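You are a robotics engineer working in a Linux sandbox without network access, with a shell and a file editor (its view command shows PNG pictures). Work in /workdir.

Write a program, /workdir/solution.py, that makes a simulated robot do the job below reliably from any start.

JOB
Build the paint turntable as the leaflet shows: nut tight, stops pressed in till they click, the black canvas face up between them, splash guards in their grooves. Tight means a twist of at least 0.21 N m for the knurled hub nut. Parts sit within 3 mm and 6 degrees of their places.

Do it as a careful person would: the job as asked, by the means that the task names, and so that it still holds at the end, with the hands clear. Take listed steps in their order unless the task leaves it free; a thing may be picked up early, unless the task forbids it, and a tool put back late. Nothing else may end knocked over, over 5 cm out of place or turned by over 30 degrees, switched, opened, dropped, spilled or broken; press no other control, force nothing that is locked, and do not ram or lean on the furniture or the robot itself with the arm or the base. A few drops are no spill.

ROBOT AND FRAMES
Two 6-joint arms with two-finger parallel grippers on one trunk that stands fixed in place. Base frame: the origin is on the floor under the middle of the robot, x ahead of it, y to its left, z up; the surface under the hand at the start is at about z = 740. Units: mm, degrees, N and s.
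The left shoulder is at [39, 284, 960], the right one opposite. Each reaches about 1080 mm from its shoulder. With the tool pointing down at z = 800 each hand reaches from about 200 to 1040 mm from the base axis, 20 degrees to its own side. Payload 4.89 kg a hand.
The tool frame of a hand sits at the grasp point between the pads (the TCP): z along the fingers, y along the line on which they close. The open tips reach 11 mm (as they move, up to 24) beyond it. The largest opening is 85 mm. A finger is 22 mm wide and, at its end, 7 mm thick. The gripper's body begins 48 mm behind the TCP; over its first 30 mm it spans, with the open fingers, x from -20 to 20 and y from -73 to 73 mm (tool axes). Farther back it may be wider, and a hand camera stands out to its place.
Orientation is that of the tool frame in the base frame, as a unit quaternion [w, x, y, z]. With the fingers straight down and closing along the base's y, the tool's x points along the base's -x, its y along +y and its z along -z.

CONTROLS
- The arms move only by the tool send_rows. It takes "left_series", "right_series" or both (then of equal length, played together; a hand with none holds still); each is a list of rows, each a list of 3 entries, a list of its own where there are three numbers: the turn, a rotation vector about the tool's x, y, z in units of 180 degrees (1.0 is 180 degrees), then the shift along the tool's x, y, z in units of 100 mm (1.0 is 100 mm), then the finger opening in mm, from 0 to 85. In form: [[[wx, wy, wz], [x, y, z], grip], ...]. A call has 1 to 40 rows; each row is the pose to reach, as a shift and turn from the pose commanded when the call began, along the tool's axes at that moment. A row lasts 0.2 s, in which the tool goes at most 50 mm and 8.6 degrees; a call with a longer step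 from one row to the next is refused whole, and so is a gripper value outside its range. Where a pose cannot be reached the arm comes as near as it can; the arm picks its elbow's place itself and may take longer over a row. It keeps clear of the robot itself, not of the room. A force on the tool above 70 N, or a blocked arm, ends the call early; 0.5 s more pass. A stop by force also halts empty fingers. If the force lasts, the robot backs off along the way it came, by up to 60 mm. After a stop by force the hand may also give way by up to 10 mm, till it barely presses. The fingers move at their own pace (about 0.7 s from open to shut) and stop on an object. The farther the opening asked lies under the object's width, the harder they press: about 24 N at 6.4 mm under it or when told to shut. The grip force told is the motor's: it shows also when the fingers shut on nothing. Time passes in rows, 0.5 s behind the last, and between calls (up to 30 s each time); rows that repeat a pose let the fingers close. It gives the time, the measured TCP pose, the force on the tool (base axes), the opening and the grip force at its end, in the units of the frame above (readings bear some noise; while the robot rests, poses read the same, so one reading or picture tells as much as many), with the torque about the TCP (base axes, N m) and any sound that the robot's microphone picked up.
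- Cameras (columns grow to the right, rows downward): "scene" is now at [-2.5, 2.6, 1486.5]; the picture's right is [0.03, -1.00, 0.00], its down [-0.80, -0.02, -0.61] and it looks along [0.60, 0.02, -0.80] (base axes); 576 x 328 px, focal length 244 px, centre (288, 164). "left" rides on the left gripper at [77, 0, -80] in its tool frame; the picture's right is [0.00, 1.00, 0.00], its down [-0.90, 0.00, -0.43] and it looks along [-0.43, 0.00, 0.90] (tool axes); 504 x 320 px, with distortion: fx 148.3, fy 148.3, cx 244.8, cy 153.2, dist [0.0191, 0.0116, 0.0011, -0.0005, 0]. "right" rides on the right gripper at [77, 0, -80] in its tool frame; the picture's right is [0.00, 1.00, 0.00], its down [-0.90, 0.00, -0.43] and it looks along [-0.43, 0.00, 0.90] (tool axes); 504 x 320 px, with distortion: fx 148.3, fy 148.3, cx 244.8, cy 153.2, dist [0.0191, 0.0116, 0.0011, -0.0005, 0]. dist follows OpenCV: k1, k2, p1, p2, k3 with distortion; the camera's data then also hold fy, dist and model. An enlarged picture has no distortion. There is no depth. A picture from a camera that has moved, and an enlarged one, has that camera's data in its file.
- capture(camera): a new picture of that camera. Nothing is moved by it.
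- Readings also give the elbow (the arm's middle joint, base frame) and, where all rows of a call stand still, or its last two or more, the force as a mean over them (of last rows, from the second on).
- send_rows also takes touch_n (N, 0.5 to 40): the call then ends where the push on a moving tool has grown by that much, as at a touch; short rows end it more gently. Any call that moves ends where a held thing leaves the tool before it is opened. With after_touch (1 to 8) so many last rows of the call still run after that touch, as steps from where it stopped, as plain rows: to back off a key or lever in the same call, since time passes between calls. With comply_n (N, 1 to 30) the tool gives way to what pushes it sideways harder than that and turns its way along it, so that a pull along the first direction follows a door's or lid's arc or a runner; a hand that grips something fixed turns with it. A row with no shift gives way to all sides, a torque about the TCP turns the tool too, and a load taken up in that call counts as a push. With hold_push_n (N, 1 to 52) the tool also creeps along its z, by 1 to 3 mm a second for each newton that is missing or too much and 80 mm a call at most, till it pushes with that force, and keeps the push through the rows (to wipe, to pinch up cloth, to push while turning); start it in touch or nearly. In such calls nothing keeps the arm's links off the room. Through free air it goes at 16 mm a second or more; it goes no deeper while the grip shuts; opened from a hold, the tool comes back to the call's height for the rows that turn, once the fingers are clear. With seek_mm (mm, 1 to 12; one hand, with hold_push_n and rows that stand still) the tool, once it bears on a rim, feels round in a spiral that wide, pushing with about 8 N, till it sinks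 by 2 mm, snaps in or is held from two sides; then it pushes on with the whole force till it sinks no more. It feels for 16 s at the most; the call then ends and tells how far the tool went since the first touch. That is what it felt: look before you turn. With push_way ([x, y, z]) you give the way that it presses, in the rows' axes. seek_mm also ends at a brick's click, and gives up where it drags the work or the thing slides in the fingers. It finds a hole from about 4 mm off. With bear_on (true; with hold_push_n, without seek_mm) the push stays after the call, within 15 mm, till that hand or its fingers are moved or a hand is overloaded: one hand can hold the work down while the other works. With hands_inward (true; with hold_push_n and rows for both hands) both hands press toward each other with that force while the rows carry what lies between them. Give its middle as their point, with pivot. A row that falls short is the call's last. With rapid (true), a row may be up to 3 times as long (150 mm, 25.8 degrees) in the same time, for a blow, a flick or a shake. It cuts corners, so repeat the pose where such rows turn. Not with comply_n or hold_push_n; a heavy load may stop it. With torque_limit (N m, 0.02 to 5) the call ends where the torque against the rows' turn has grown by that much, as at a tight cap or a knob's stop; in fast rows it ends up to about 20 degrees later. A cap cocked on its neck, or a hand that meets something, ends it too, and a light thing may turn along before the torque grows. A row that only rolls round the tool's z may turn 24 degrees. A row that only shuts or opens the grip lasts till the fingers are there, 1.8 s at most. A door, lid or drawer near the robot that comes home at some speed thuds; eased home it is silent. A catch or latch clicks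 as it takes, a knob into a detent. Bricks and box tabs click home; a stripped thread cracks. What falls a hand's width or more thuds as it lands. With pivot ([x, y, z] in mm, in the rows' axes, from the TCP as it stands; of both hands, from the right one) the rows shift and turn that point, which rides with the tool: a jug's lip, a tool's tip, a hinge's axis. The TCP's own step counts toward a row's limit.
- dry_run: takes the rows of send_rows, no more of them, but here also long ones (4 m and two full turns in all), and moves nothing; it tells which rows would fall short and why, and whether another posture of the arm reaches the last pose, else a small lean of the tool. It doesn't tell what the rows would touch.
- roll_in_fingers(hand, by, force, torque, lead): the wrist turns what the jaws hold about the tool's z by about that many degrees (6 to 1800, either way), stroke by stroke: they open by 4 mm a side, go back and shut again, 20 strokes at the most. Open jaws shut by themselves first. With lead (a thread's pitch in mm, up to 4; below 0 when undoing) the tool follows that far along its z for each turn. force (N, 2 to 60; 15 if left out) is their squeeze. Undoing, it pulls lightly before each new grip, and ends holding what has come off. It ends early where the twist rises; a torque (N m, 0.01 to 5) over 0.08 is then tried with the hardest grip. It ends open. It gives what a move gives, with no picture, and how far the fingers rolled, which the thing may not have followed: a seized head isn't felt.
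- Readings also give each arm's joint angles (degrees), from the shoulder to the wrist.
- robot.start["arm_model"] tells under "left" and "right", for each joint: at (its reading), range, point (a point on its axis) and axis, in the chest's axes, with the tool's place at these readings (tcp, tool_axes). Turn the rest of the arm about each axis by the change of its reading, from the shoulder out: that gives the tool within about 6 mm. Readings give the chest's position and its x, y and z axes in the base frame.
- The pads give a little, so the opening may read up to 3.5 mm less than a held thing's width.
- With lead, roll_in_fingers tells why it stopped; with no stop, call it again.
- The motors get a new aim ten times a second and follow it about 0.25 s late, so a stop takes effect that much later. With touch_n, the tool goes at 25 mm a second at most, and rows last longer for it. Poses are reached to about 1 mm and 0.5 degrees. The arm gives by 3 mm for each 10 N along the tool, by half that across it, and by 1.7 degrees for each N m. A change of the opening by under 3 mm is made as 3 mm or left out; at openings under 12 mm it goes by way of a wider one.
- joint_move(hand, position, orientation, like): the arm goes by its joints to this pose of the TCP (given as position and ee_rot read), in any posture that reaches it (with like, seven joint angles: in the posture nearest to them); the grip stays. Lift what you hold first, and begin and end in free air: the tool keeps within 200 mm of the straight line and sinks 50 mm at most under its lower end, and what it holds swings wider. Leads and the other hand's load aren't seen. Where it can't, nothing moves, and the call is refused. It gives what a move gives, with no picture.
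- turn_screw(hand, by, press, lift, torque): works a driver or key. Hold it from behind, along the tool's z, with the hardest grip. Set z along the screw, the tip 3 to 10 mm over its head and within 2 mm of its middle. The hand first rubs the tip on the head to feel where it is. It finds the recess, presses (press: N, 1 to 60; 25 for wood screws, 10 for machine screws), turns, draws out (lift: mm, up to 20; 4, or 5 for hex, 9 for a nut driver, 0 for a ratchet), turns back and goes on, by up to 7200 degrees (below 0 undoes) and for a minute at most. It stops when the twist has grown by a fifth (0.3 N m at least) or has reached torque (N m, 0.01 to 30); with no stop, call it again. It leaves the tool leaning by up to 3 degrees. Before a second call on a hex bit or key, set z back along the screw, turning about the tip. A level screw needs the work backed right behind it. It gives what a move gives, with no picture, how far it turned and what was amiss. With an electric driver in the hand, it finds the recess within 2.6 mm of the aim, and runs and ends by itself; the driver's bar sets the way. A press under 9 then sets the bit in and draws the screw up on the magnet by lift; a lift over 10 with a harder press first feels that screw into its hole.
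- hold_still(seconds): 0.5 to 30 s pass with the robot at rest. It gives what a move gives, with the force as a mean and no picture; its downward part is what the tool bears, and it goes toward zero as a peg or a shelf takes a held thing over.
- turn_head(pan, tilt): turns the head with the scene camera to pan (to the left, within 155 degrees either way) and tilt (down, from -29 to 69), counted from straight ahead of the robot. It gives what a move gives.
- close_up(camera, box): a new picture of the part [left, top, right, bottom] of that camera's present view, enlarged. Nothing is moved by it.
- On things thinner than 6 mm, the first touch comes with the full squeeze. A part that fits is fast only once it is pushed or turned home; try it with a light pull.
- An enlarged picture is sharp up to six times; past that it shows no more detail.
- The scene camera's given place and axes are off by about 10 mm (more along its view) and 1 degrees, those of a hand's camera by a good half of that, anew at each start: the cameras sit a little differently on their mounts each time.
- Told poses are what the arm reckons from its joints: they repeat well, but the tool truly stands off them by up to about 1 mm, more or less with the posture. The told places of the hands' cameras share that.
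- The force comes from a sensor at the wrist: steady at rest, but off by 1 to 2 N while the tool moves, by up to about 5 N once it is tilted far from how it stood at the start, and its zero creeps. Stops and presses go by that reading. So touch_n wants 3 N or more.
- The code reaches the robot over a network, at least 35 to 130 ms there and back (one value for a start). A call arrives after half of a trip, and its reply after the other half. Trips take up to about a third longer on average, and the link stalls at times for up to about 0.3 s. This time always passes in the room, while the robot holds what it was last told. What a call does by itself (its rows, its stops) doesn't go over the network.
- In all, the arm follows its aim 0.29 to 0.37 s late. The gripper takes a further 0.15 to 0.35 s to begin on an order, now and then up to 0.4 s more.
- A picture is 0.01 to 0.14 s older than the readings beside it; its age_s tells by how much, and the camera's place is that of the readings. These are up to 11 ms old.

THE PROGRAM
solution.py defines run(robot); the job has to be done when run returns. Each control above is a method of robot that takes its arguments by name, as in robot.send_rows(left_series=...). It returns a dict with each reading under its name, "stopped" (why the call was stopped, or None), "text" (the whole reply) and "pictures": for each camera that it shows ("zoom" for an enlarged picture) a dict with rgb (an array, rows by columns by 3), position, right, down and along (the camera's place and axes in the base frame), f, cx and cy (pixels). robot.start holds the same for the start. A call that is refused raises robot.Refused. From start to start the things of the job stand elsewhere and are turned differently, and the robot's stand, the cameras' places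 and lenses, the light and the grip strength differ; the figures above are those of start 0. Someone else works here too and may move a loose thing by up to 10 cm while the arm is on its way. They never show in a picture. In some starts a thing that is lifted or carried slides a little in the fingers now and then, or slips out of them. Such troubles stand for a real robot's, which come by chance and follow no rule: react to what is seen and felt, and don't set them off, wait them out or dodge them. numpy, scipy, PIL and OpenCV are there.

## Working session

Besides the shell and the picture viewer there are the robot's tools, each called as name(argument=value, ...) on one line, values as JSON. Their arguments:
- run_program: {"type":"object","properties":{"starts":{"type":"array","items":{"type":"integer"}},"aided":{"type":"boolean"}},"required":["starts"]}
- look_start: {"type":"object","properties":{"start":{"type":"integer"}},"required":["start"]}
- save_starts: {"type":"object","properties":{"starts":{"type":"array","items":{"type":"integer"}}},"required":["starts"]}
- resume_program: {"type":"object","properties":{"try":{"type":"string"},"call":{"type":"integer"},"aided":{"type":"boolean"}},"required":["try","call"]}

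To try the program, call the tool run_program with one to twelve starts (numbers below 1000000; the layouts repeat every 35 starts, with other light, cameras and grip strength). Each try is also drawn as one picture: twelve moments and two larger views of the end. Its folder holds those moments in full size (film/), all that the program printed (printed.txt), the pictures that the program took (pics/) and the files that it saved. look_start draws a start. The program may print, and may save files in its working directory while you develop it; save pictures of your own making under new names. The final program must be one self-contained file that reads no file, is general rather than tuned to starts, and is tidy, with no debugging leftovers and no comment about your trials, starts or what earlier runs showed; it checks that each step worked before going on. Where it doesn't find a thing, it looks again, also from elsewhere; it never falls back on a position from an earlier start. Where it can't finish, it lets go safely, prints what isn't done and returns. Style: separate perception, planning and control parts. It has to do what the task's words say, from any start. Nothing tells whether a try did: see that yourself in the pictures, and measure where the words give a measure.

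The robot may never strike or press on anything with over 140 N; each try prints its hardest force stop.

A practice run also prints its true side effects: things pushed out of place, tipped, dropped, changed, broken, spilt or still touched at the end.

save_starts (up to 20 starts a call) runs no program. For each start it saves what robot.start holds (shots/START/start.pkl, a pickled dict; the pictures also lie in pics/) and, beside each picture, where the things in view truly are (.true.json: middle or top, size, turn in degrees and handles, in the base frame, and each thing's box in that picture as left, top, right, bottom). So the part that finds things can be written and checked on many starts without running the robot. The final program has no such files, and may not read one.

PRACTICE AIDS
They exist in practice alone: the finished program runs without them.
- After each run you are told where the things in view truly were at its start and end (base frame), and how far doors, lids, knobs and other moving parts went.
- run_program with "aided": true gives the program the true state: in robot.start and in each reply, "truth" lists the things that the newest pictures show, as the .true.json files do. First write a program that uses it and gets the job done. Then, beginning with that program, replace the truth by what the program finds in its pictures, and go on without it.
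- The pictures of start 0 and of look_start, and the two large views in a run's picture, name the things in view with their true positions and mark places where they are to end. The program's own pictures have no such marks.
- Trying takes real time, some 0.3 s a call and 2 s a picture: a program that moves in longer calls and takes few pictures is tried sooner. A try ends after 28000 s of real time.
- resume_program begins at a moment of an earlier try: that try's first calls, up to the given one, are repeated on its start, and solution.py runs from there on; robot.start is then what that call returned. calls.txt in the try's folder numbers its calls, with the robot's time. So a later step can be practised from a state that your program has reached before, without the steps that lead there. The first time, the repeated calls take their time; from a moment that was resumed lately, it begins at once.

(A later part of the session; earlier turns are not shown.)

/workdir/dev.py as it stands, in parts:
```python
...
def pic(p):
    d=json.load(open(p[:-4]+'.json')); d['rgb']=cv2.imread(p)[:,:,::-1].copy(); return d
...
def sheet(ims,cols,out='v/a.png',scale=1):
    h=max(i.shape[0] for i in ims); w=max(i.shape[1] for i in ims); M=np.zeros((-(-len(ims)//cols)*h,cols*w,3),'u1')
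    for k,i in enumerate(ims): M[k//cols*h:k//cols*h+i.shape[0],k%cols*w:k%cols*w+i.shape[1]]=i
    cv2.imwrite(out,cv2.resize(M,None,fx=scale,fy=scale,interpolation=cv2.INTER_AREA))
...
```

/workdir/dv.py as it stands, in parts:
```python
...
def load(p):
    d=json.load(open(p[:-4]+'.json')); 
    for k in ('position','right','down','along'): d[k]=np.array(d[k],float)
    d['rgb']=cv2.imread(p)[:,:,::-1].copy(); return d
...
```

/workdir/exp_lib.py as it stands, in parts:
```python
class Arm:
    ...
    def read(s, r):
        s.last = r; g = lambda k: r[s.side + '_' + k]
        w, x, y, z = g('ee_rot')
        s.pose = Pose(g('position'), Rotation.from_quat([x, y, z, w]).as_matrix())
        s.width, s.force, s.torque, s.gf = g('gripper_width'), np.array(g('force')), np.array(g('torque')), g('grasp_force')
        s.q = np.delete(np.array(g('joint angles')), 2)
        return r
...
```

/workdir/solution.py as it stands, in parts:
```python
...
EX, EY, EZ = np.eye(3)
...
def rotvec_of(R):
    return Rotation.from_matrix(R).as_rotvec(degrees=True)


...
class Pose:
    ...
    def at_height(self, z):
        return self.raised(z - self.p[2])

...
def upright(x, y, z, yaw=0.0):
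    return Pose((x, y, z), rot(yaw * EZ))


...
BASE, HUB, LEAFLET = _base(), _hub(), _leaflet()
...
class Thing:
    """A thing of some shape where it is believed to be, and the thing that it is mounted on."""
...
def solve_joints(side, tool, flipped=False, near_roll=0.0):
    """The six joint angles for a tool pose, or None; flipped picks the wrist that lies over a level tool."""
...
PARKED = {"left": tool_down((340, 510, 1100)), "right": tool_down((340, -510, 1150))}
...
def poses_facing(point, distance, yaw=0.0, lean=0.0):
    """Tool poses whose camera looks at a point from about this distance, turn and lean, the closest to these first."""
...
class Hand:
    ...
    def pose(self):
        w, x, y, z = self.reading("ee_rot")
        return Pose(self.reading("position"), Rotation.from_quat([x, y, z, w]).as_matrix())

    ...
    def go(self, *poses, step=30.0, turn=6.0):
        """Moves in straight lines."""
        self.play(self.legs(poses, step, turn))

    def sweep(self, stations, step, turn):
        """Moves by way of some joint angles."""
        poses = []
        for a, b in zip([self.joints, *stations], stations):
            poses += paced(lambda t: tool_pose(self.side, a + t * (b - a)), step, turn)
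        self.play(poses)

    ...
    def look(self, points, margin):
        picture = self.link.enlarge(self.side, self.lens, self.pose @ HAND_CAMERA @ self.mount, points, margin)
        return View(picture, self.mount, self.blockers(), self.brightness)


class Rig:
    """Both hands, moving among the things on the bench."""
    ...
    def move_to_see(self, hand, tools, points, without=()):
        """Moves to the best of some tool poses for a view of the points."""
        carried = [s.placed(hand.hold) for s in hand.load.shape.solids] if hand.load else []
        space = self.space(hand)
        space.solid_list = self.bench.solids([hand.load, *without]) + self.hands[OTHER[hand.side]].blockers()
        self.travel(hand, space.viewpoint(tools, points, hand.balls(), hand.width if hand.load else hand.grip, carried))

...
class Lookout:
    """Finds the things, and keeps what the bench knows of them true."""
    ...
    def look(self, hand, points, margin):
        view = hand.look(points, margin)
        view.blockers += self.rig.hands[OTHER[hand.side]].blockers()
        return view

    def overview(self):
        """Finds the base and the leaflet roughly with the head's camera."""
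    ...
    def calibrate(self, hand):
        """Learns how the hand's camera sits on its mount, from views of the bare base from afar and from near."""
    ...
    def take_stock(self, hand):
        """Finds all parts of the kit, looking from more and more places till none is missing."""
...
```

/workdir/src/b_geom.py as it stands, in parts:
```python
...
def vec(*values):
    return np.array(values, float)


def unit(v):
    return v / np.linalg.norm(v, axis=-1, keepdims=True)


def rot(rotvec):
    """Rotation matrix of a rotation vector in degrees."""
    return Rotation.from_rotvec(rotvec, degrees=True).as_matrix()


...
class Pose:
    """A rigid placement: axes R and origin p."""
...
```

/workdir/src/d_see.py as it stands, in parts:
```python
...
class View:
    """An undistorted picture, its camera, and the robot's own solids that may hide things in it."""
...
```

View /workdir/v/a.png

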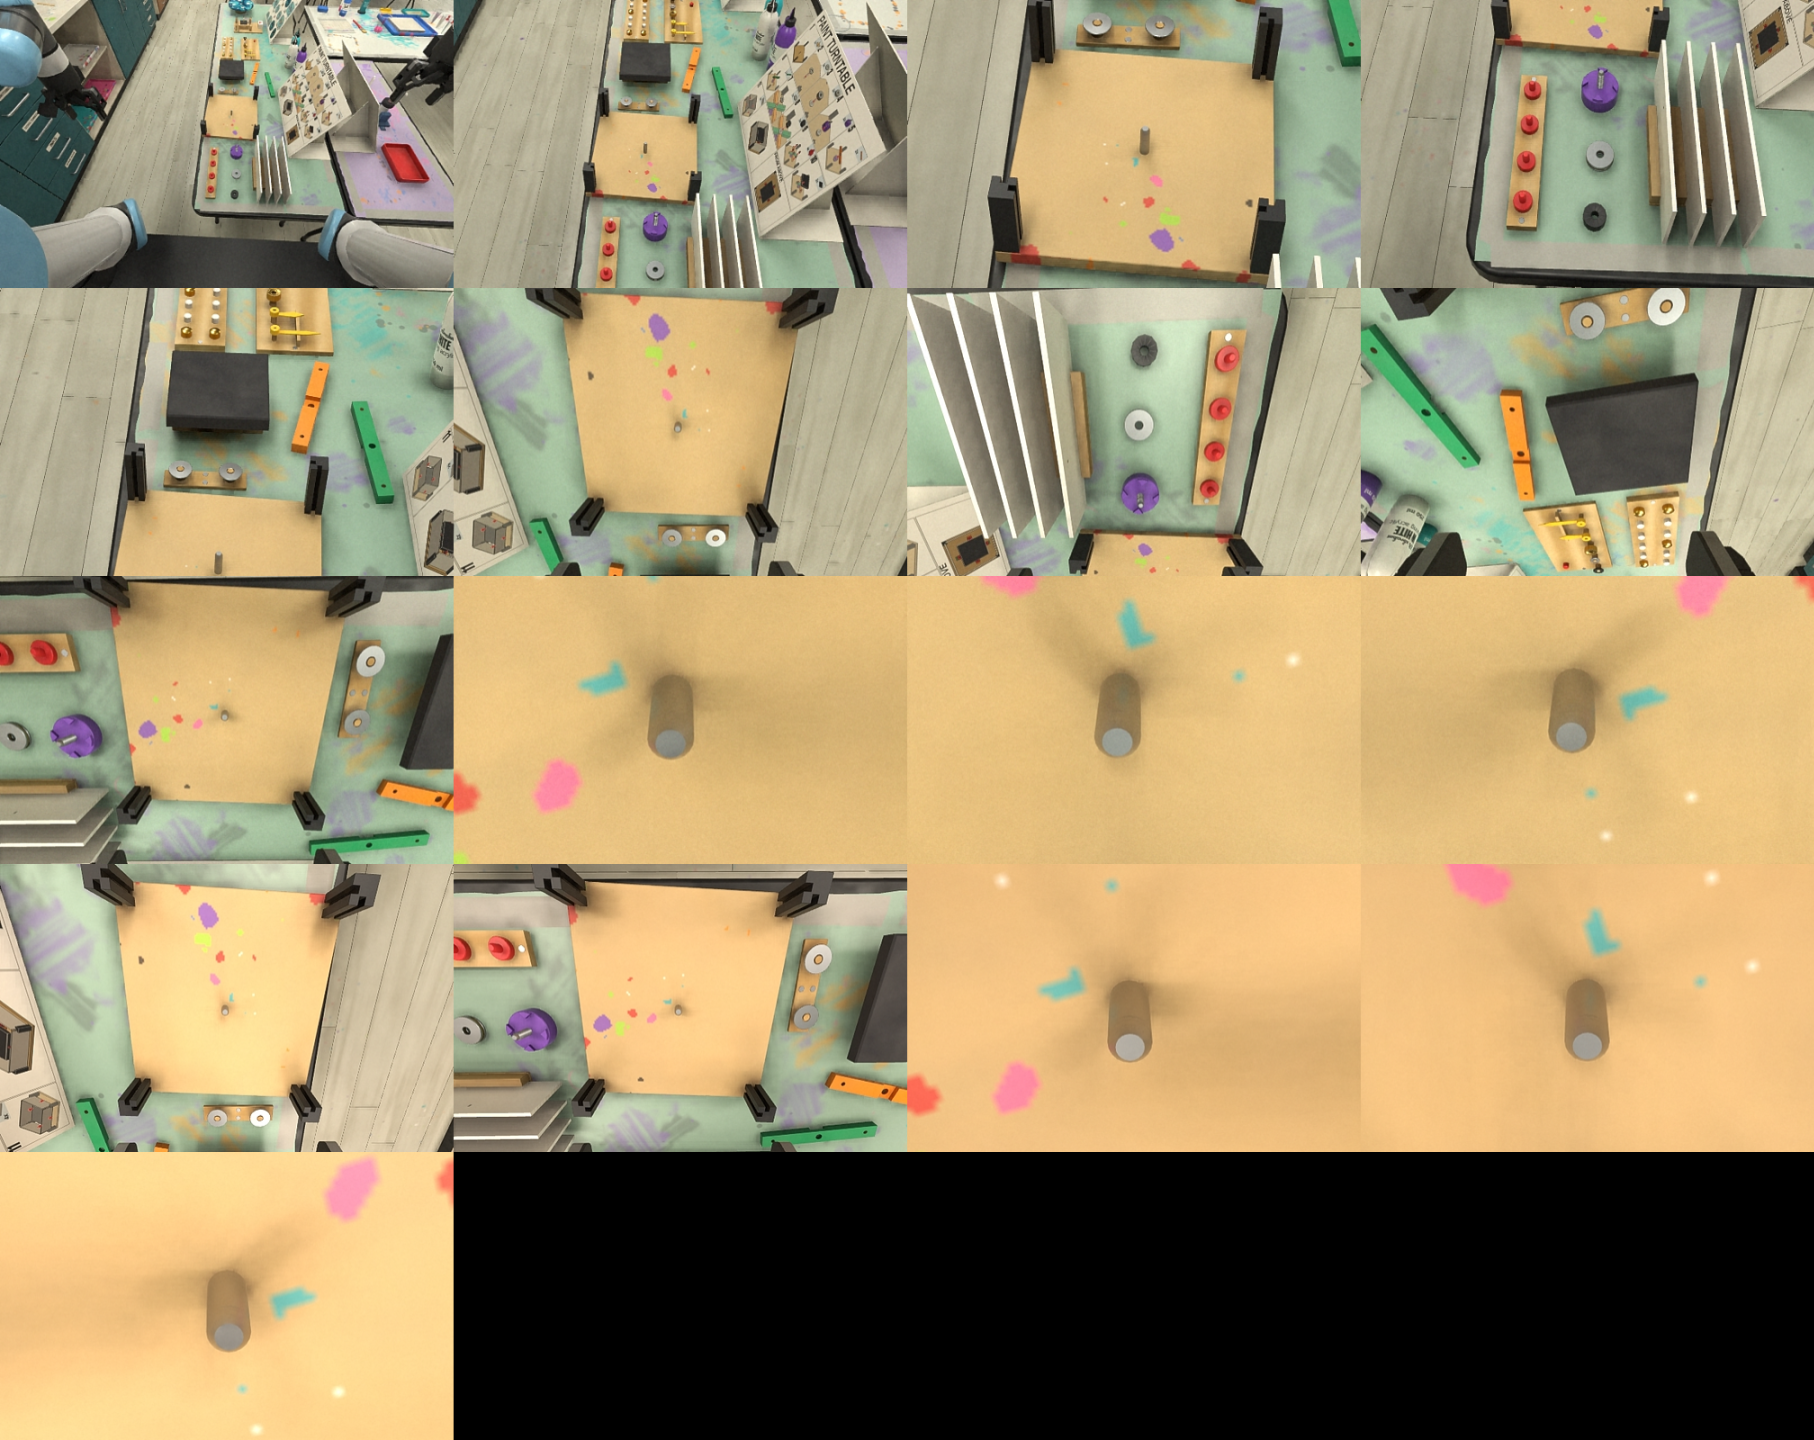

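```bash
cd /workdir; cat > dev_tail.py <<'E'
def run(robot):
    rig=Rig(robot); look=Lookout(rig); L,R=rig.hands['left'],rig.hands['right']
    np.set_printoptions(precision=2,suppress=True,linewidth=160)
    t=[x for x in robot.start['truth'] if 'primed' in x['name']][0]
    c=t.get('centre') or t.get('middle') or t.get('top')
    for h in (R,L):
        h.go(h.pose.at_height(max(1130,h.pose.p[2])))
        h.sweep([solve_joints(h.side,PARKED[h.side])],44,7.8)
    b=rig.bench
    try: look.overview()
    except Missing as e: print(e)
    if b.leaflet: print('rough',b.base.pose.p,b.base.pose.yaw,b.leaflet.pose.p,b.leaflet.pose.yaw)
    b.leaflet=Thing(LEAFLET,upright(712+c[0]-1025,-255+c[1]-20,740))
    if not b.base:
        t=[x for x in robot.start['truth'] if 'turntable base' in x['name']][0]; c=t.get('centre') or t.get('middle') or t.get('top')
        b.base=Thing(BASE,upright(c[0]+10,c[1]-10,740))
    look.calibrate(L); print('cal',L.mount.p.tolist(),rotvec_of(L.mount.R).tolist(),b.base.pose.p,b.base.pose.yaw)
    P=b.leaflet.pose
    for p,d,yaw,lean,m in (((0,-70,135),470,-90,48,200),((0,-70,135),470,-60,40,200),((0,-70,135),470,-120,40,200),((330,-100,80),450,-90,45,200),((330,-150,80),400,-50,35,200),((-220,-150,100),400,-90,30,200),((0,-300,200),450,-90,30,250)):
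        try: rig.move_to_see(L,poses_facing(P(p),d,yaw,lean),P(p)[None]+150*EZ); L.look(P(p)[None],m)
        except Setback as e: print(e)
    look.take_stock(L); print([(t.shape.name[:5],*t.pose.p[:2].round().tolist()) for t in b.things])
    look.calibrate(R); print('cal',R.mount.p,rotvec_of(R.mount.R),b.base.pose.p,b.base.pose.yaw, rig.link.readings['time_s'])
E
cat src/*.py dev_tail.py > solution.py; python3 -c "import ast;ast.parse(open('solution.py').read())"; python3 - <<'E'
import pickle
d=pickle.load(open('/workdir/shots/0/start.pkl','rb')); print(d.keys()); print(d.get('truth',[None])[:2])
E
cat truth_list.py | head -20
```

```text
dict_keys(['stopped', 'text', 'time_s', 'left_position', 'left_ee_rot', 'left_force', 'left_torque', 'left_gripper_width', 'left_grasp_force', 'left_joint angles', 'left_elbow', 'right_position', 'right_ee_rot', 'right_force', 'right_torque', 'right_gripper_width', 'right_grasp_force', 'right_joint angles', 'right_elbow', 'chest position', 'chest axes', 'head pan, tilt', 'pictures', 'arm_model'])
[None]
import json,glob,sys,os
def truth(s):
    seen={}
    for c in ('scene','left','right'):
        f=f'shots/{s}/pics/000_{c}.true.json'
        if not os.path.exists(f): continue
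        for t in json.load(open(f))['things']:
            seen[(t['name'],tuple(t['centre']))]=t
    return [seen[k] for k in sorted(seen)]
if __name__=='__main__':
  for s in sorted(int(x) for x in os.listdir('shots')):
    T=truth(s); out=[]
    for n,a in (('turntable base','base'),('black primed canvas','canv'),('wide washer','wash'),('canvas stop','stop'),('splash guard','guard'),('orange cross arm','or'),('green cross arm','gr'),('thrust bearing','bear'),('turntable hub','hub'),('knurled hub nut','nut')):
        L=[t for t in T if t['name']==n]
        if not L: out.append(a+' -'); continue
        t=L[-1]; out.append('%s %d,%d%s'%(a,t['centre'][0],t['centre'][1],('@%d'%t['yaw']) if a in('base','or','gr') or (a in('canv','guard') and abs(t['yaw'])!=180) else '')+(' TILT' if t['tilt'] else ''))
    print(s,'|'.join(out), {t['name'] for t in T}-{'turntable base','black primed canvas','wide washer','canvas stop','splash guard','orange cross arm','green cross arm','thrust bearing','turntable hub','knurled hub nut'} or '', min(t['foot_top_z'][0] for t in T))
```

run_program(starts=[0,9,12,3], aided=true)

```text
start 0: the program ran to its end; ended at 206 s after 78 calls; force stops 0; side effects: none; picture: runs/022_start0/film.png
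truly, at the start (base frame, mm): turntable base middle [713.0, 12.0, 783.0], turned -93.0 degrees; wide washer middle [891.0, 71.0, 759.0], turned 180.0 degrees; wide washer middle [891.0, -1.0, 759.0], turned 180.0 degrees; thrust bearing middle [408.0, -18.0, 745.0], turned -27.0 degrees; turntable hub middle [505.0, -17.0, 768.0], turned -53.0 degrees; orange cross arm middle [1055.0, -126.0, 747.0], turned 167.0 degrees; green cross arm middle [961.0, -212.0, 747.0], turned -174.0 degrees; black primed canvas middle [1025.0, 20.0, 789.0], turned 180.0 degrees; splash guard middle [410.0, -103.0, 793.0], turned 180.0 degrees; splash guard middle [410.0, -138.0, 793.0], turned 180.0 degrees; splash guard middle [410.0, -173.0, 793.0], turned 180.0 degrees; splash guard middle [410.0, -208.0, 793.0], turned 180.0 degrees; knurled hub nut middle [324.0, -12.0, 747.0], turned -167.0 degrees; canvas stop middle [496.0, 85.0, 761.0], turned 180.0 degrees; canvas stop middle [442.0, 85.0, 761.0], turned 180.0 degrees; canvas stop middle [388.0, 85.0, 761.0], turned 180.0 degrees
truly, at the end (base frame, mm): turntable base middle [713.0, 12.0, 783.0], turned -93.0 degrees; wide washer middle [891.0, 71.0, 759.0], turned 180.0 degrees; wide washer middle [891.0, -1.0, 759.0], turned 180.0 degrees; thrust bearing middle [408.0, -18.0, 745.0], turned -27.0 degrees; turntable hub middle [505.0, -17.0, 768.0], turned -53.0 degrees; orange cross arm middle [1055.0, -126.0, 747.0], turned 167.0 degrees; green cross arm middle [961.0, -212.0, 747.0], turned -174.0 degrees; black primed canvas middle [1025.0, 20.0, 789.0], turned 180.0 degrees; splash guard middle [410.0, -103.0, 793.0], turned 180.0 degrees; splash guard middle [410.0, -138.0, 793.0], turned 180.0 degrees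; splash guard middle [410.0, -173.0, 793.0], turned 180.0 degrees; splash guard middle [410.0, -208.0, 793.0], turned 180.0 degrees; knurled hub nut middle [324.0, -12.0, 747.0], turned -167.0 degrees; canvas stop middle [496.0, 85.0, 761.0], turned 180.0 degrees; canvas stop middle [442.0, 85.0, 761.0], turned 180.0 degrees; canvas stop middle [388.0, 85.0, 761.0], turned 180.0 degrees
rough [710.7    2.82 740.  ] -3.2946509159407653 [ 739.16 -290.43  740.  ] -1.9854751087390659
cal [4.870775387262367, -3.846016610945675, 4.207786829357609] [-0.5786012351674719, -0.7811276315626164, 0.9599648227659979] [713.2   10.64 740.  ] -3.4312788591272163
[('green', 960.0, -212.0), ('stop', 336.0, 86.0), ('splas', 409.0, -140.0), ('hub', 506.0, -18.0), ('stop', 390.0, 85.0), ('orang', 1054.0, -127.0), ('stop', 498.0, 83.0), ('hub n', 325.0, -11.0), ('stop', 444.0, 84.0), ('washe', 892.0, -2.0), ('thrus', 409.0, -18.0), ('splas', 409.0, -208.0), ('splas', 410.0, -173.0), ('washe', 891.0, 70.0), ('splas', 409.0, -104.0), ('canva', 1011.0, 16.0)]
cal [-0.87 -4.52 -3.34] [0.55 0.35 0.62] [713.84  12.13 740.  ] -3.0557081314294496 206.2

start 9: the program ran to its end; ended at 156 s after 59 calls; force stops 0; side effects: none; picture: runs/022_start9/film.png
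truly, at the start (base frame, mm): turntable base middle [705.0, -110.0, 783.0], turned -180.0 degrees; wide washer middle [891.0, 21.0, 759.0], turned 180.0 degrees; wide washer middle [891.0, -51.0, 759.0], turned 180.0 degrees; thrust bearing middle [439.0, -354.0, 745.0], turned -101.0 degrees; turntable hub middle [444.0, -65.0, 768.0], turned -120.0 degrees; orange cross arm middle [1003.0, -178.0, 747.0], turned 156.0 degrees; green cross arm middle [977.0, -343.0, 747.0], turned 109.0 degrees; black primed canvas middle [1025.0, -30.0, 789.0], turned -180.0 degrees; splash guard middle [410.0, -153.0, 793.0], turned -180.0 degrees; splash guard middle [410.0, -187.0, 793.0], turned -180.0 degrees; splash guard middle [410.0, -223.0, 793.0], turned -180.0 degrees; splash guard middle [410.0, -257.0, 793.0], turned -180.0 degrees; knurled hub nut middle [360.0, -78.0, 747.0], turned -138.0 degrees; canvas stop middle [496.0, 35.0, 761.0], turned -180.0 degrees; canvas stop middle [442.0, 35.0, 761.0], turned -180.0 degrees; canvas stop middle [388.0, 35.0, 761.0], turned -180.0 degrees
truly, at the end (base frame, mm): turntable base middle [705.0, -110.0, 783.0], turned -180.0 degrees; wide washer middle [891.0, 21.0, 759.0], turned 180.0 degrees; wide washer middle [891.0, -51.0, 759.0], turned 180.0 degrees; thrust bearing middle [439.0, -354.0, 745.0], turned -101.0 degrees; turntable hub middle [444.0, -65.0, 768.0], turned -120.0 degrees; orange cross arm middle [1003.0, -178.0, 747.0], turned 156.0 degrees; green cross arm middle [977.0, -343.0, 747.0], turned 109.0 degrees; black primed canvas middle [1025.0, -30.0, 789.0], turned -180.0 degrees; splash guard middle [410.0, -153.0, 793.0], turned -180.0 degrees; splash guard middle [410.0, -187.0, 793.0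], turned -180.0 degrees; splash guard middle [410.0, -223.0, 793.0], turned -180.0 degrees; splash guard middle [410.0, -257.0, 793.0], turned -180.0 degrees; knurled hub nut middle [360.0, -78.0, 747.0], turned -138.0 degrees; canvas stop middle [496.0, 35.0, 761.0], turned -180.0 degrees; canvas stop middle [442.0, 35.0, 761.0], turned -180.0 degrees; canvas stop middle [388.0, 35.0, 761.0], turned -180.0 degrees
rough [ 702.05 -120.06  740.  ] -0.2655021845902727 [ 722.37 -321.43  740.  ] -1.0217795086077957
cal [-8.575069272787509, 2.4456421501315266, -0.07474501081970193] [0.21042219204839432, 0.08475305136744869, -1.2227008913256658] [ 704.98 -109.66  740.  ] 1.188262398197917
[('splas', 410.0, -153.0), ('thrus', 444.0, -354.0), ('stop', 492.0, 37.0), ('hub', 443.0, -65.0), ('splas', 412.0, -223.0), ('splas', 411.0, -188.0), ('green', 982.0, -344.0), ('stop', 330.0, 33.0), ('stop', 438.0, 35.0), ('washe', 888.0, -53.0), ('hub n', 359.0, -79.0), ('orang', 1003.0, -178.0), ('stop', 384.0, 34.0), ('washe', 887.0, 18.0), ('splas', 408.0, -257.0), ('canva', 1026.0, -29.0)]
cal [-0.15  0.04  3.33] [ 0.38  0.63 -0.77] [ 703.06 -110.7   740.  ] 0.958517130550444 155.8

start 12: the program ran to its end; ended at 176 s after 70 calls; force stops 0; side effects: none; picture: runs/022_start12/film.png
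truly, at the start (base frame, mm): turntable base middle [655.0, 90.0, 783.0], turned -180.0 degrees; wide washer middle [841.0, 221.0, 759.0], turned 180.0 degrees; wide washer middle [841.0, 149.0, 759.0], turned 180.0 degrees; thrust bearing middle [326.0, 138.0, 745.0], turned -166.0 degrees; turntable hub middle [525.0, 271.0, 768.0], turned 179.0 degrees; orange cross arm middle [979.0, 56.0, 747.0], turned 9.0 degrees; green cross arm middle [956.0, -100.0, 747.0], turned -58.0 degrees; black primed canvas middle [975.0, 170.0, 789.0], turned -180.0 degrees; splash guard middle [360.0, 47.0, 793.0], turned -180.0 degrees; splash guard middle [360.0, 13.0, 793.0], turned -180.0 degrees; splash guard middle [360.0, -23.0, 793.0], turned -180.0 degrees; splash guard middle [360.0, -57.0, 793.0], turned -180.0 degrees; knurled hub nut middle [244.0, 125.0, 747.0], turned -119.0 degrees; canvas stop middle [446.0, 235.0, 761.0], turned -180.0 degrees; canvas stop middle [392.0, 235.0, 761.0], turned -180.0 degrees; canvas stop middle [338.0, 235.0, 761.0], turned -180.0 degrees
truly, at the end (base frame, mm): turntable base middle [639.0, 65.0, 783.0], turned 180.0 degrees; wide washer middle [841.0, 221.0, 759.0], turned 180.0 degrees; wide washer middle [841.0, 149.0, 759.0], turned 180.0 degrees; thrust bearing middle [326.0, 138.0, 745.0], turned -166.0 degrees; turntable hub middle [525.0, 271.0, 768.0], turned 179.0 degrees; orange cross arm middle [979.0, 56.0, 747.0], turned 9.0 degrees; green cross arm middle [956.0, -100.0, 747.0], turned -58.0 degrees; black primed canvas middle [975.0, 170.0, 789.0], turned -180.0 degrees; splash guard middle [360.0, 47.0, 793.0], turned -180.0 degrees; splash guard middle [360.0, 13.0, 793.0], turned -180.0 degrees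; splash guard middle [360.0, -23.0, 793.0], turned -180.0 degrees; splash guard middle [360.0, -57.0, 793.0], turned -180.0 degrees; knurled hub nut middle [244.0, 125.0, 747.0], turned -119.0 degrees; canvas stop middle [446.0, 235.0, 761.0], turned -180.0 degrees; canvas stop middle [392.0, 235.0, 761.0], turned -180.0 degrees; canvas stop middle [338.0, 235.0, 761.0], turned -180.0 degrees
rough [652.41  89.03 740.  ] 1.1713764918106098 [ 665.62 -102.94  740.  ] 0.544729833477139
calibrating again: the spindle is not where it was seen
cal [1.6759436408827473, 3.0968214561644136, -16.67173720123192] [0.4600171833720797, -0.13591522258171657, 0.5875449721246542] [639.62  64.02 740.  ] -0.5366144451424146
[('splas', 361.0, 47.0), ('orang', 980.0, 55.0), ('green', 955.0, -101.0), ('stop', 448.0, 233.0), ('stop', 394.0, 233.0), ('washe', 843.0, 150.0), ('stop', 341.0, 234.0), ('hub', 526.0, 272.0), ('splas', 360.0, -59.0), ('washe', 844.0, 222.0), ('splas', 360.0, -24.0), ('hub n', 246.0, 125.0), ('thrus', 328.0, 137.0), ('splas', 361.0, 11.0), ('stop', 285.0, 235.0), ('canva', 977.0, 169.0)]
cal [ 1.78  3.   -2.2 ] [-0.16 -0.55 -0.49] [638.69  64.03 740.  ] 0.24293515520608222 175.7

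start 3: the program ran to its end; ended at 154 s after 59 calls; force stops 0; side effects: none; picture: runs/022_start3/film.png
truly, at the start (base frame, mm): turntable base middle [655.0, -110.0, 783.0], turned -180.0 degrees; wide washer middle [841.0, 21.0, 759.0], turned 180.0 degrees; wide washer middle [841.0, -51.0, 759.0], turned 180.0 degrees; thrust bearing middle [548.0, 105.0, 745.0], turned 144.0 degrees; turntable hub middle [458.0, -48.0, 768.0], turned -96.0 degrees; orange cross arm middle [936.0, -162.0, 747.0], turned 15.0 degrees; green cross arm middle [1064.0, -268.0, 747.0], turned 9.0 degrees; black primed canvas middle [975.0, -30.0, 789.0], turned -180.0 degrees; splash guard middle [360.0, -153.0, 793.0], turned -180.0 degrees; splash guard middle [360.0, -187.0, 793.0], turned -180.0 degrees; splash guard middle [360.0, -223.0, 793.0], turned -180.0 degrees; splash guard middle [360.0, -257.0, 793.0], turned -180.0 degrees; knurled hub nut middle [356.0, -94.0, 747.0], turned 166.0 degrees; canvas stop middle [446.0, 35.0, 761.0], turned -180.0 degrees; canvas stop middle [392.0, 35.0, 761.0], turned -180.0 degrees; canvas stop middle [338.0, 35.0, 761.0], turned -180.0 degrees
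truly, at the end (base frame, mm): turntable base middle [655.0, -110.0, 783.0], turned -180.0 degrees; wide washer middle [841.0, 21.0, 759.0], turned 180.0 degrees; wide washer middle [841.0, -51.0, 759.0], turned 180.0 degrees; thrust bearing middle [548.0, 105.0, 745.0], turned 144.0 degrees; turntable hub middle [458.0, -48.0, 768.0], turned -96.0 degrees; orange cross arm middle [936.0, -162.0, 747.0], turned 15.0 degrees; green cross arm middle [1064.0, -268.0, 747.0], turned 9.0 degrees; black primed canvas middle [975.0, -30.0, 789.0], turned -180.0 degrees; splash guard middle [360.0, -153.0, 793.0], turned -180.0 degrees; splash guard middle [360.0, -187.0, 793.0], turned -180.0 degrees; splash guard middle [360.0, -223.0, 793.0], turned -180.0 degrees; splash guard middle [360.0, -257.0, 793.0], turned -180.0 degrees; knurled hub nut middle [356.0, -94.0, 747.0], turned 166.0 degrees; canvas stop middle [446.0, 35.0, 761.0], turned -180.0 degrees; canvas stop middle [392.0, 35.0, 761.0], turned -180.0 degrees; canvas stop middle [338.0, 35.0, 761.0], turned -180.0 degrees
rough [ 649.95 -119.4   740.  ] 0.14167063379819447 [ 637.63 -312.44  740.  ] 1.2442309860565888
cal [3.6224373687791886, -1.501108758011154, -10.944016833505504] [-0.09495940504597628, -0.35603663770040833, 1.6636084463066851] [ 654.7  -110.67  740.  ] -1.096756494909376
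[('splas', 360.0, -153.0), ('splas', 358.0, -258.0), ('hub', 460.0, -50.0), ('green', 1062.0, -270.0), ('washe', 843.0, -50.0), ('canva', 976.0, -31.0), ('stop', 448.0, 32.0), ('orang', 935.0, -162.0), ('stop', 287.0, 36.0), ('splas', 359.0, -188.0), ('hub n', 356.0, -95.0), ('stop', 395.0, 33.0), ('stop', 341.0, 34.0), ('thrus', 549.0, 106.0), ('splas', 362.0, -223.0), ('washe', 841.0, 22.0)]
cal [-6.78  3.67 -0.97] [-0.2   0.6  -0.57] [ 656.02 -112.12  740.  ] 0.4928267352751867 153.5
```

```bash
cd /workdir; ls runs/022_start0/pics | tr '\n' ' '; python3 - <<'E'
exec(open('dev.py').read())
P=sorted(glob.glob('runs/022_start0/pics/*zoom*.png'))
print(len(P))
ims=[cv2.resize(cv2.imread(p),(504,320)) for p in P]
for i,(im,p) in enumerate(zip(ims,P)): cv2.putText(im,os.path.basename(p)[:3],(5,20),0,.7,(0,0,255),2)
sheet(ims[:20],4,scale=0.9)
E
```

```text
000_left.json 000_left.png 000_right.json 000_right.png 000_scene.json 000_scene.png 007_scene.json 007_scene.png 008_zoom.json 008_zoom.png 010_scene.json 010_scene.png 011_zoom.json 011_zoom.png 014_zoom.json 014_zoom.png 017_zoom.json 017_zoom.png 019_zoom.json 019_zoom.png 022_zoom.json 022_zoom.png 024_zoom.json 024_zoom.png 027_zoom.json 027_zoom.png 029_zoom.json 029_zoom.png 031_zoom.json 031_zoom.png 034_zoom.json 034_zoom.png 036_zoom.json 036_zoom.png 039_zoom.json 039_zoom.png 041_zoom.json 041_zoom.png 044_zoom.json 044_zoom.png 047_zoom.json 047_zoom.png 050_zoom.json 050_zoom.png 053_zoom.json 053_zoom.png 056_zoom.json 056_zoom.png 059_zoom.json 059_zoom.png 062_zoom.json 062_zoom.png 064_zoom.json 064_zoom.png 067_zoom.json 067_zoom.png 070_zoom.json 070_zoom.png 072_zoom.json 072_zoom.png 075_zoom.json 075_zoom.png 077_zoom.json 077_zoom.png 080_zoom.json 080_zoom.png 082_zoom.json 082_zoom.png 084_zoom.json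 084_zoom.png 089_zoom.json 089_zoom.png 092_zoom.json 092_zoom.png 094_zoom.json 094_zoom.png 096_zoom.json 096_zoom.png 099_zoom.json 099_zoom.png 35
```

View /workdir/v/a.png

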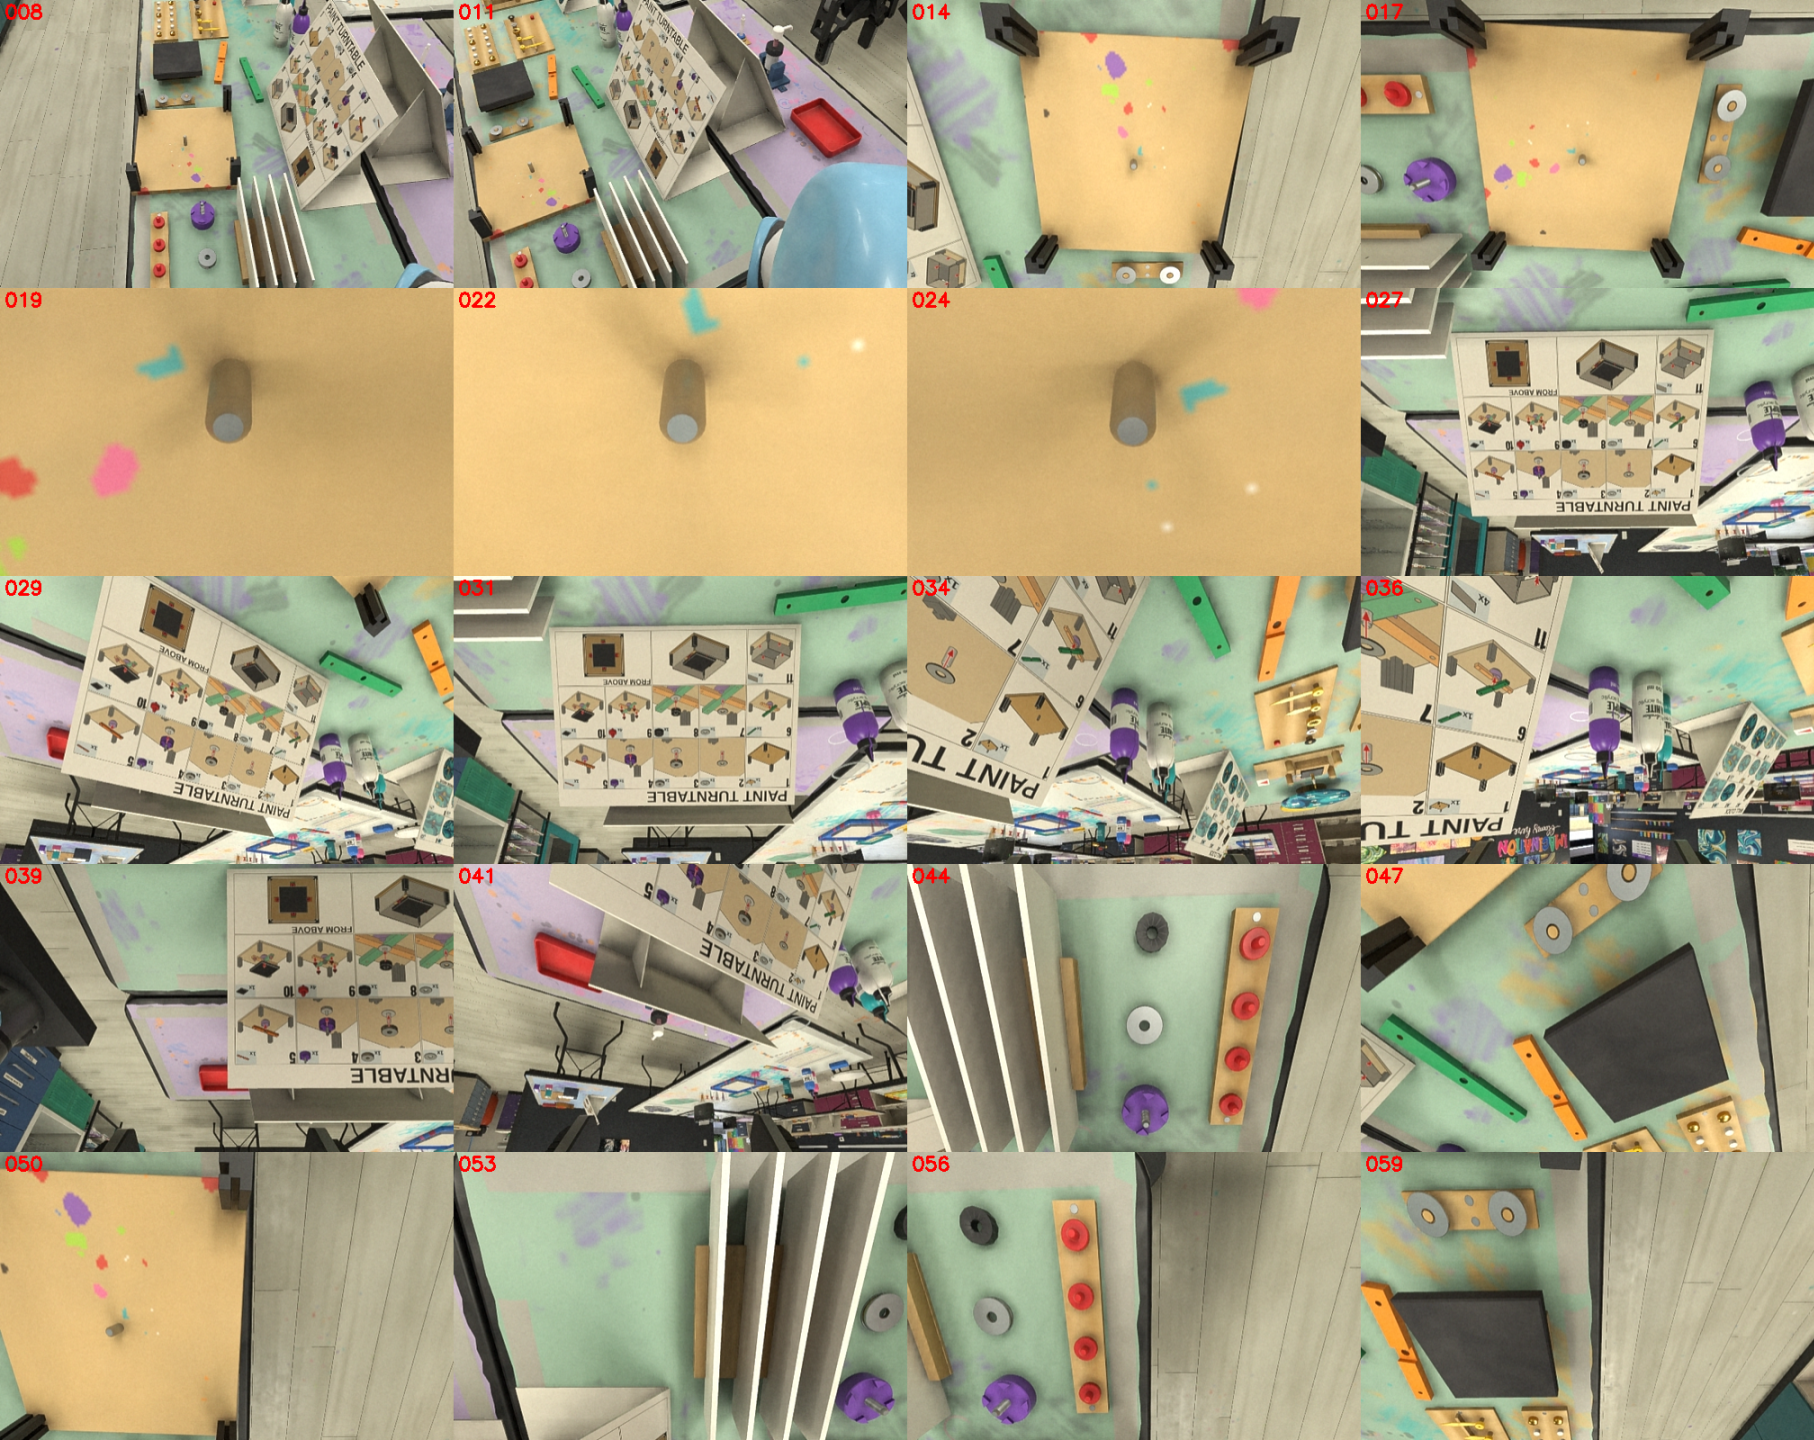

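```bash
cd /workdir; python3 - <<'E'
exec(open('dev.py').read())
ims=[]
for n in (27,29,34,41):
    im=cv2.resize(cv2.imread(f'runs/022_start0/pics/0{n}_zoom.png'),None,fx=2,fy=2,interpolation=cv2.INTER_CUBIC); ims.append(im)
sheet(ims,2)
E
```

```text
(no output)
```

View /workdir/v/a.png

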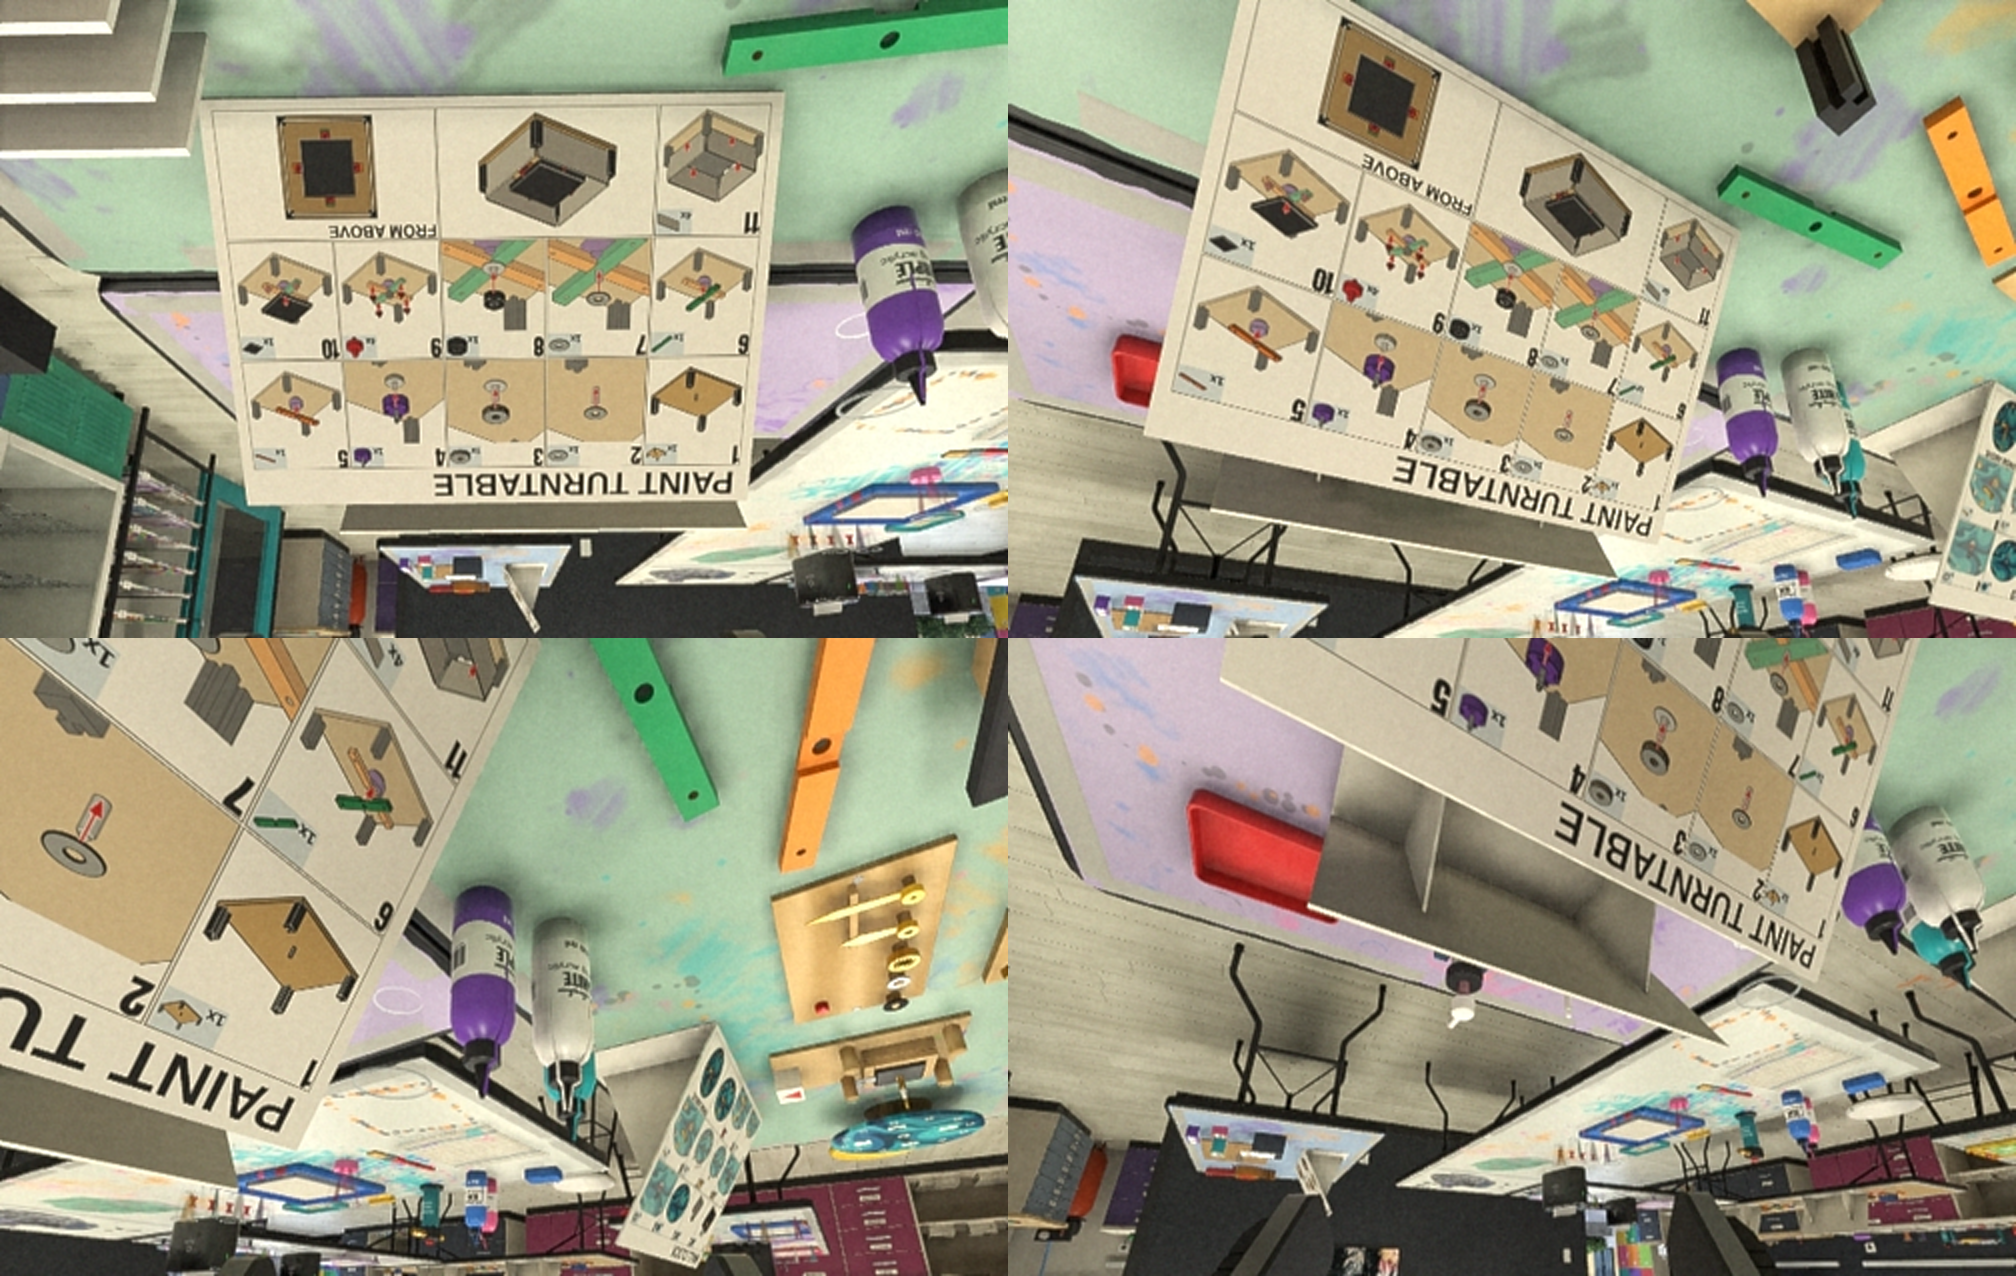

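```bash
cd /workdir; cat > t9.py <<'E'
exec(open('dev.py').read())
corr=Pose([4.870775387262367, -3.846016610945675, 4.207786829357609],rot([-0.5786012351674719, -0.7811276315626164, 0.9599648227659979]))
V={n:View(pic(f'runs/022_start0/pics/0{n}_zoom.png'),corr) for n in (27,29,31,34,36,41,47)}
off={27:(0,0),29:(1008,0),34:(0,638),41:(1008,638)}
def ray(n,u,v):
    V_=V[n]; px=(vec(u-off[n][0],v-off[n][1])*2016/2016+.5)/2-.5
    return V_.camera.p, unit(V_.camera.R@np.r_[(px-V_.centre)/V_.f,1])
def tri(*obs):
    A=np.zeros((3,3));b=np.zeros(3);R=[ray(*o) for o in obs]
    for p,d in R: M=np.eye(3)-np.outer(d,d);A+=M;b+=M@p
    x=np.linalg.solve(A,b); return x,[round(float(np.linalg.norm(np.cross(x-p,d))),1) for p,d in R]
def onz(o,z):
    p,d=ray(*o); return p+d*(z-p[2])/d[2]
if __name__=='__main__':
    print([V[n].camera.p for n in V])
    print('top far',tri((27,749,500),(29,1660,543),(34,299,1147),(41,1818,973)))
    print('top near',tri((27,246,505),(29,1143,435),(41,1220,680)))
    print('foot far',tri((27,785,93),(29,1737,233)),onz((27,785,93),742),onz((27,201,99),742))
    print('2nd top far',tri((27,746,527),(29,1617,577),(34,236,1190),(41,1728,1043)))
    print('2nd top near',tri((27,340,530),(29,1209,511),(41,1308,906)))
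    print('purple tip',tri((27,923,404),(29,1763,495),(34,484,1095),(41,1897,956)))
    print('white tip',tri((29,1836,491),(34,572,1117),(41,1977,950)))
    print('teal tip',tri((29,1854,519),(34,574,1143),(41,1971,992)))
    print('purple foot',onz((27,884,207),740),onz((34,484,887),740))
    print('board',[onz((34,*p),748) for p in ((771,895),(955,836),(802,1022))])
E
python3 t9.py
```

```text
[array([ 716.49,   61.17, 1133.43]), array([ 542.91,  -22.5 , 1184.93]), array([ 716.78,   20.66, 1184.66]), array([ 736.86, -171.84, 1086.46]), array([ 811.19, -122.99,  972.28]), array([ 546.21, -256.88, 1224.12]), array([ 856.24,   65.67, 1033.14])]
top far (array([ 912.64, -401.12, 1005.6 ]), [3.2, 0.8, 2.0, 2.2])
top near (array([ 494.11, -402.86, 1004.88]), [1.8, 0.2, 2.0])
foot far (array([ 919.98, -261.96,  740.82]), [0.2, 0.2]) [ 919.54 -261.22  742.  ] [ 498.06 -254.12  742.  ]
2nd top far (array([ 955.67, -517.71, 1004.09]), [1.9, 0.5, 0.8, 1.2])
2nd top near (array([ 538.36, -519.14, 1002.86]), [1.9, 1.9, 1.9])
purple tip (array([1069.71, -393.21,  927.65]), [1.4, 2.1, 5.1, 5.2])
white tip (array([1141.01, -351.97,  925.87]), [4.4, 3.4, 1.9])
teal tip (array([1224.8 , -386.1 ,  927.54]), [2.5, 4.5, 4.4])
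purple foot [1061.99 -376.67  740.  ] [1052.06 -379.28  740.  ]
board [array([1183.29, -171.14,  748.  ]), array([1190.01,  -44.54,  748.  ]), array([1442.07, -166.44,  748.  ])]
```

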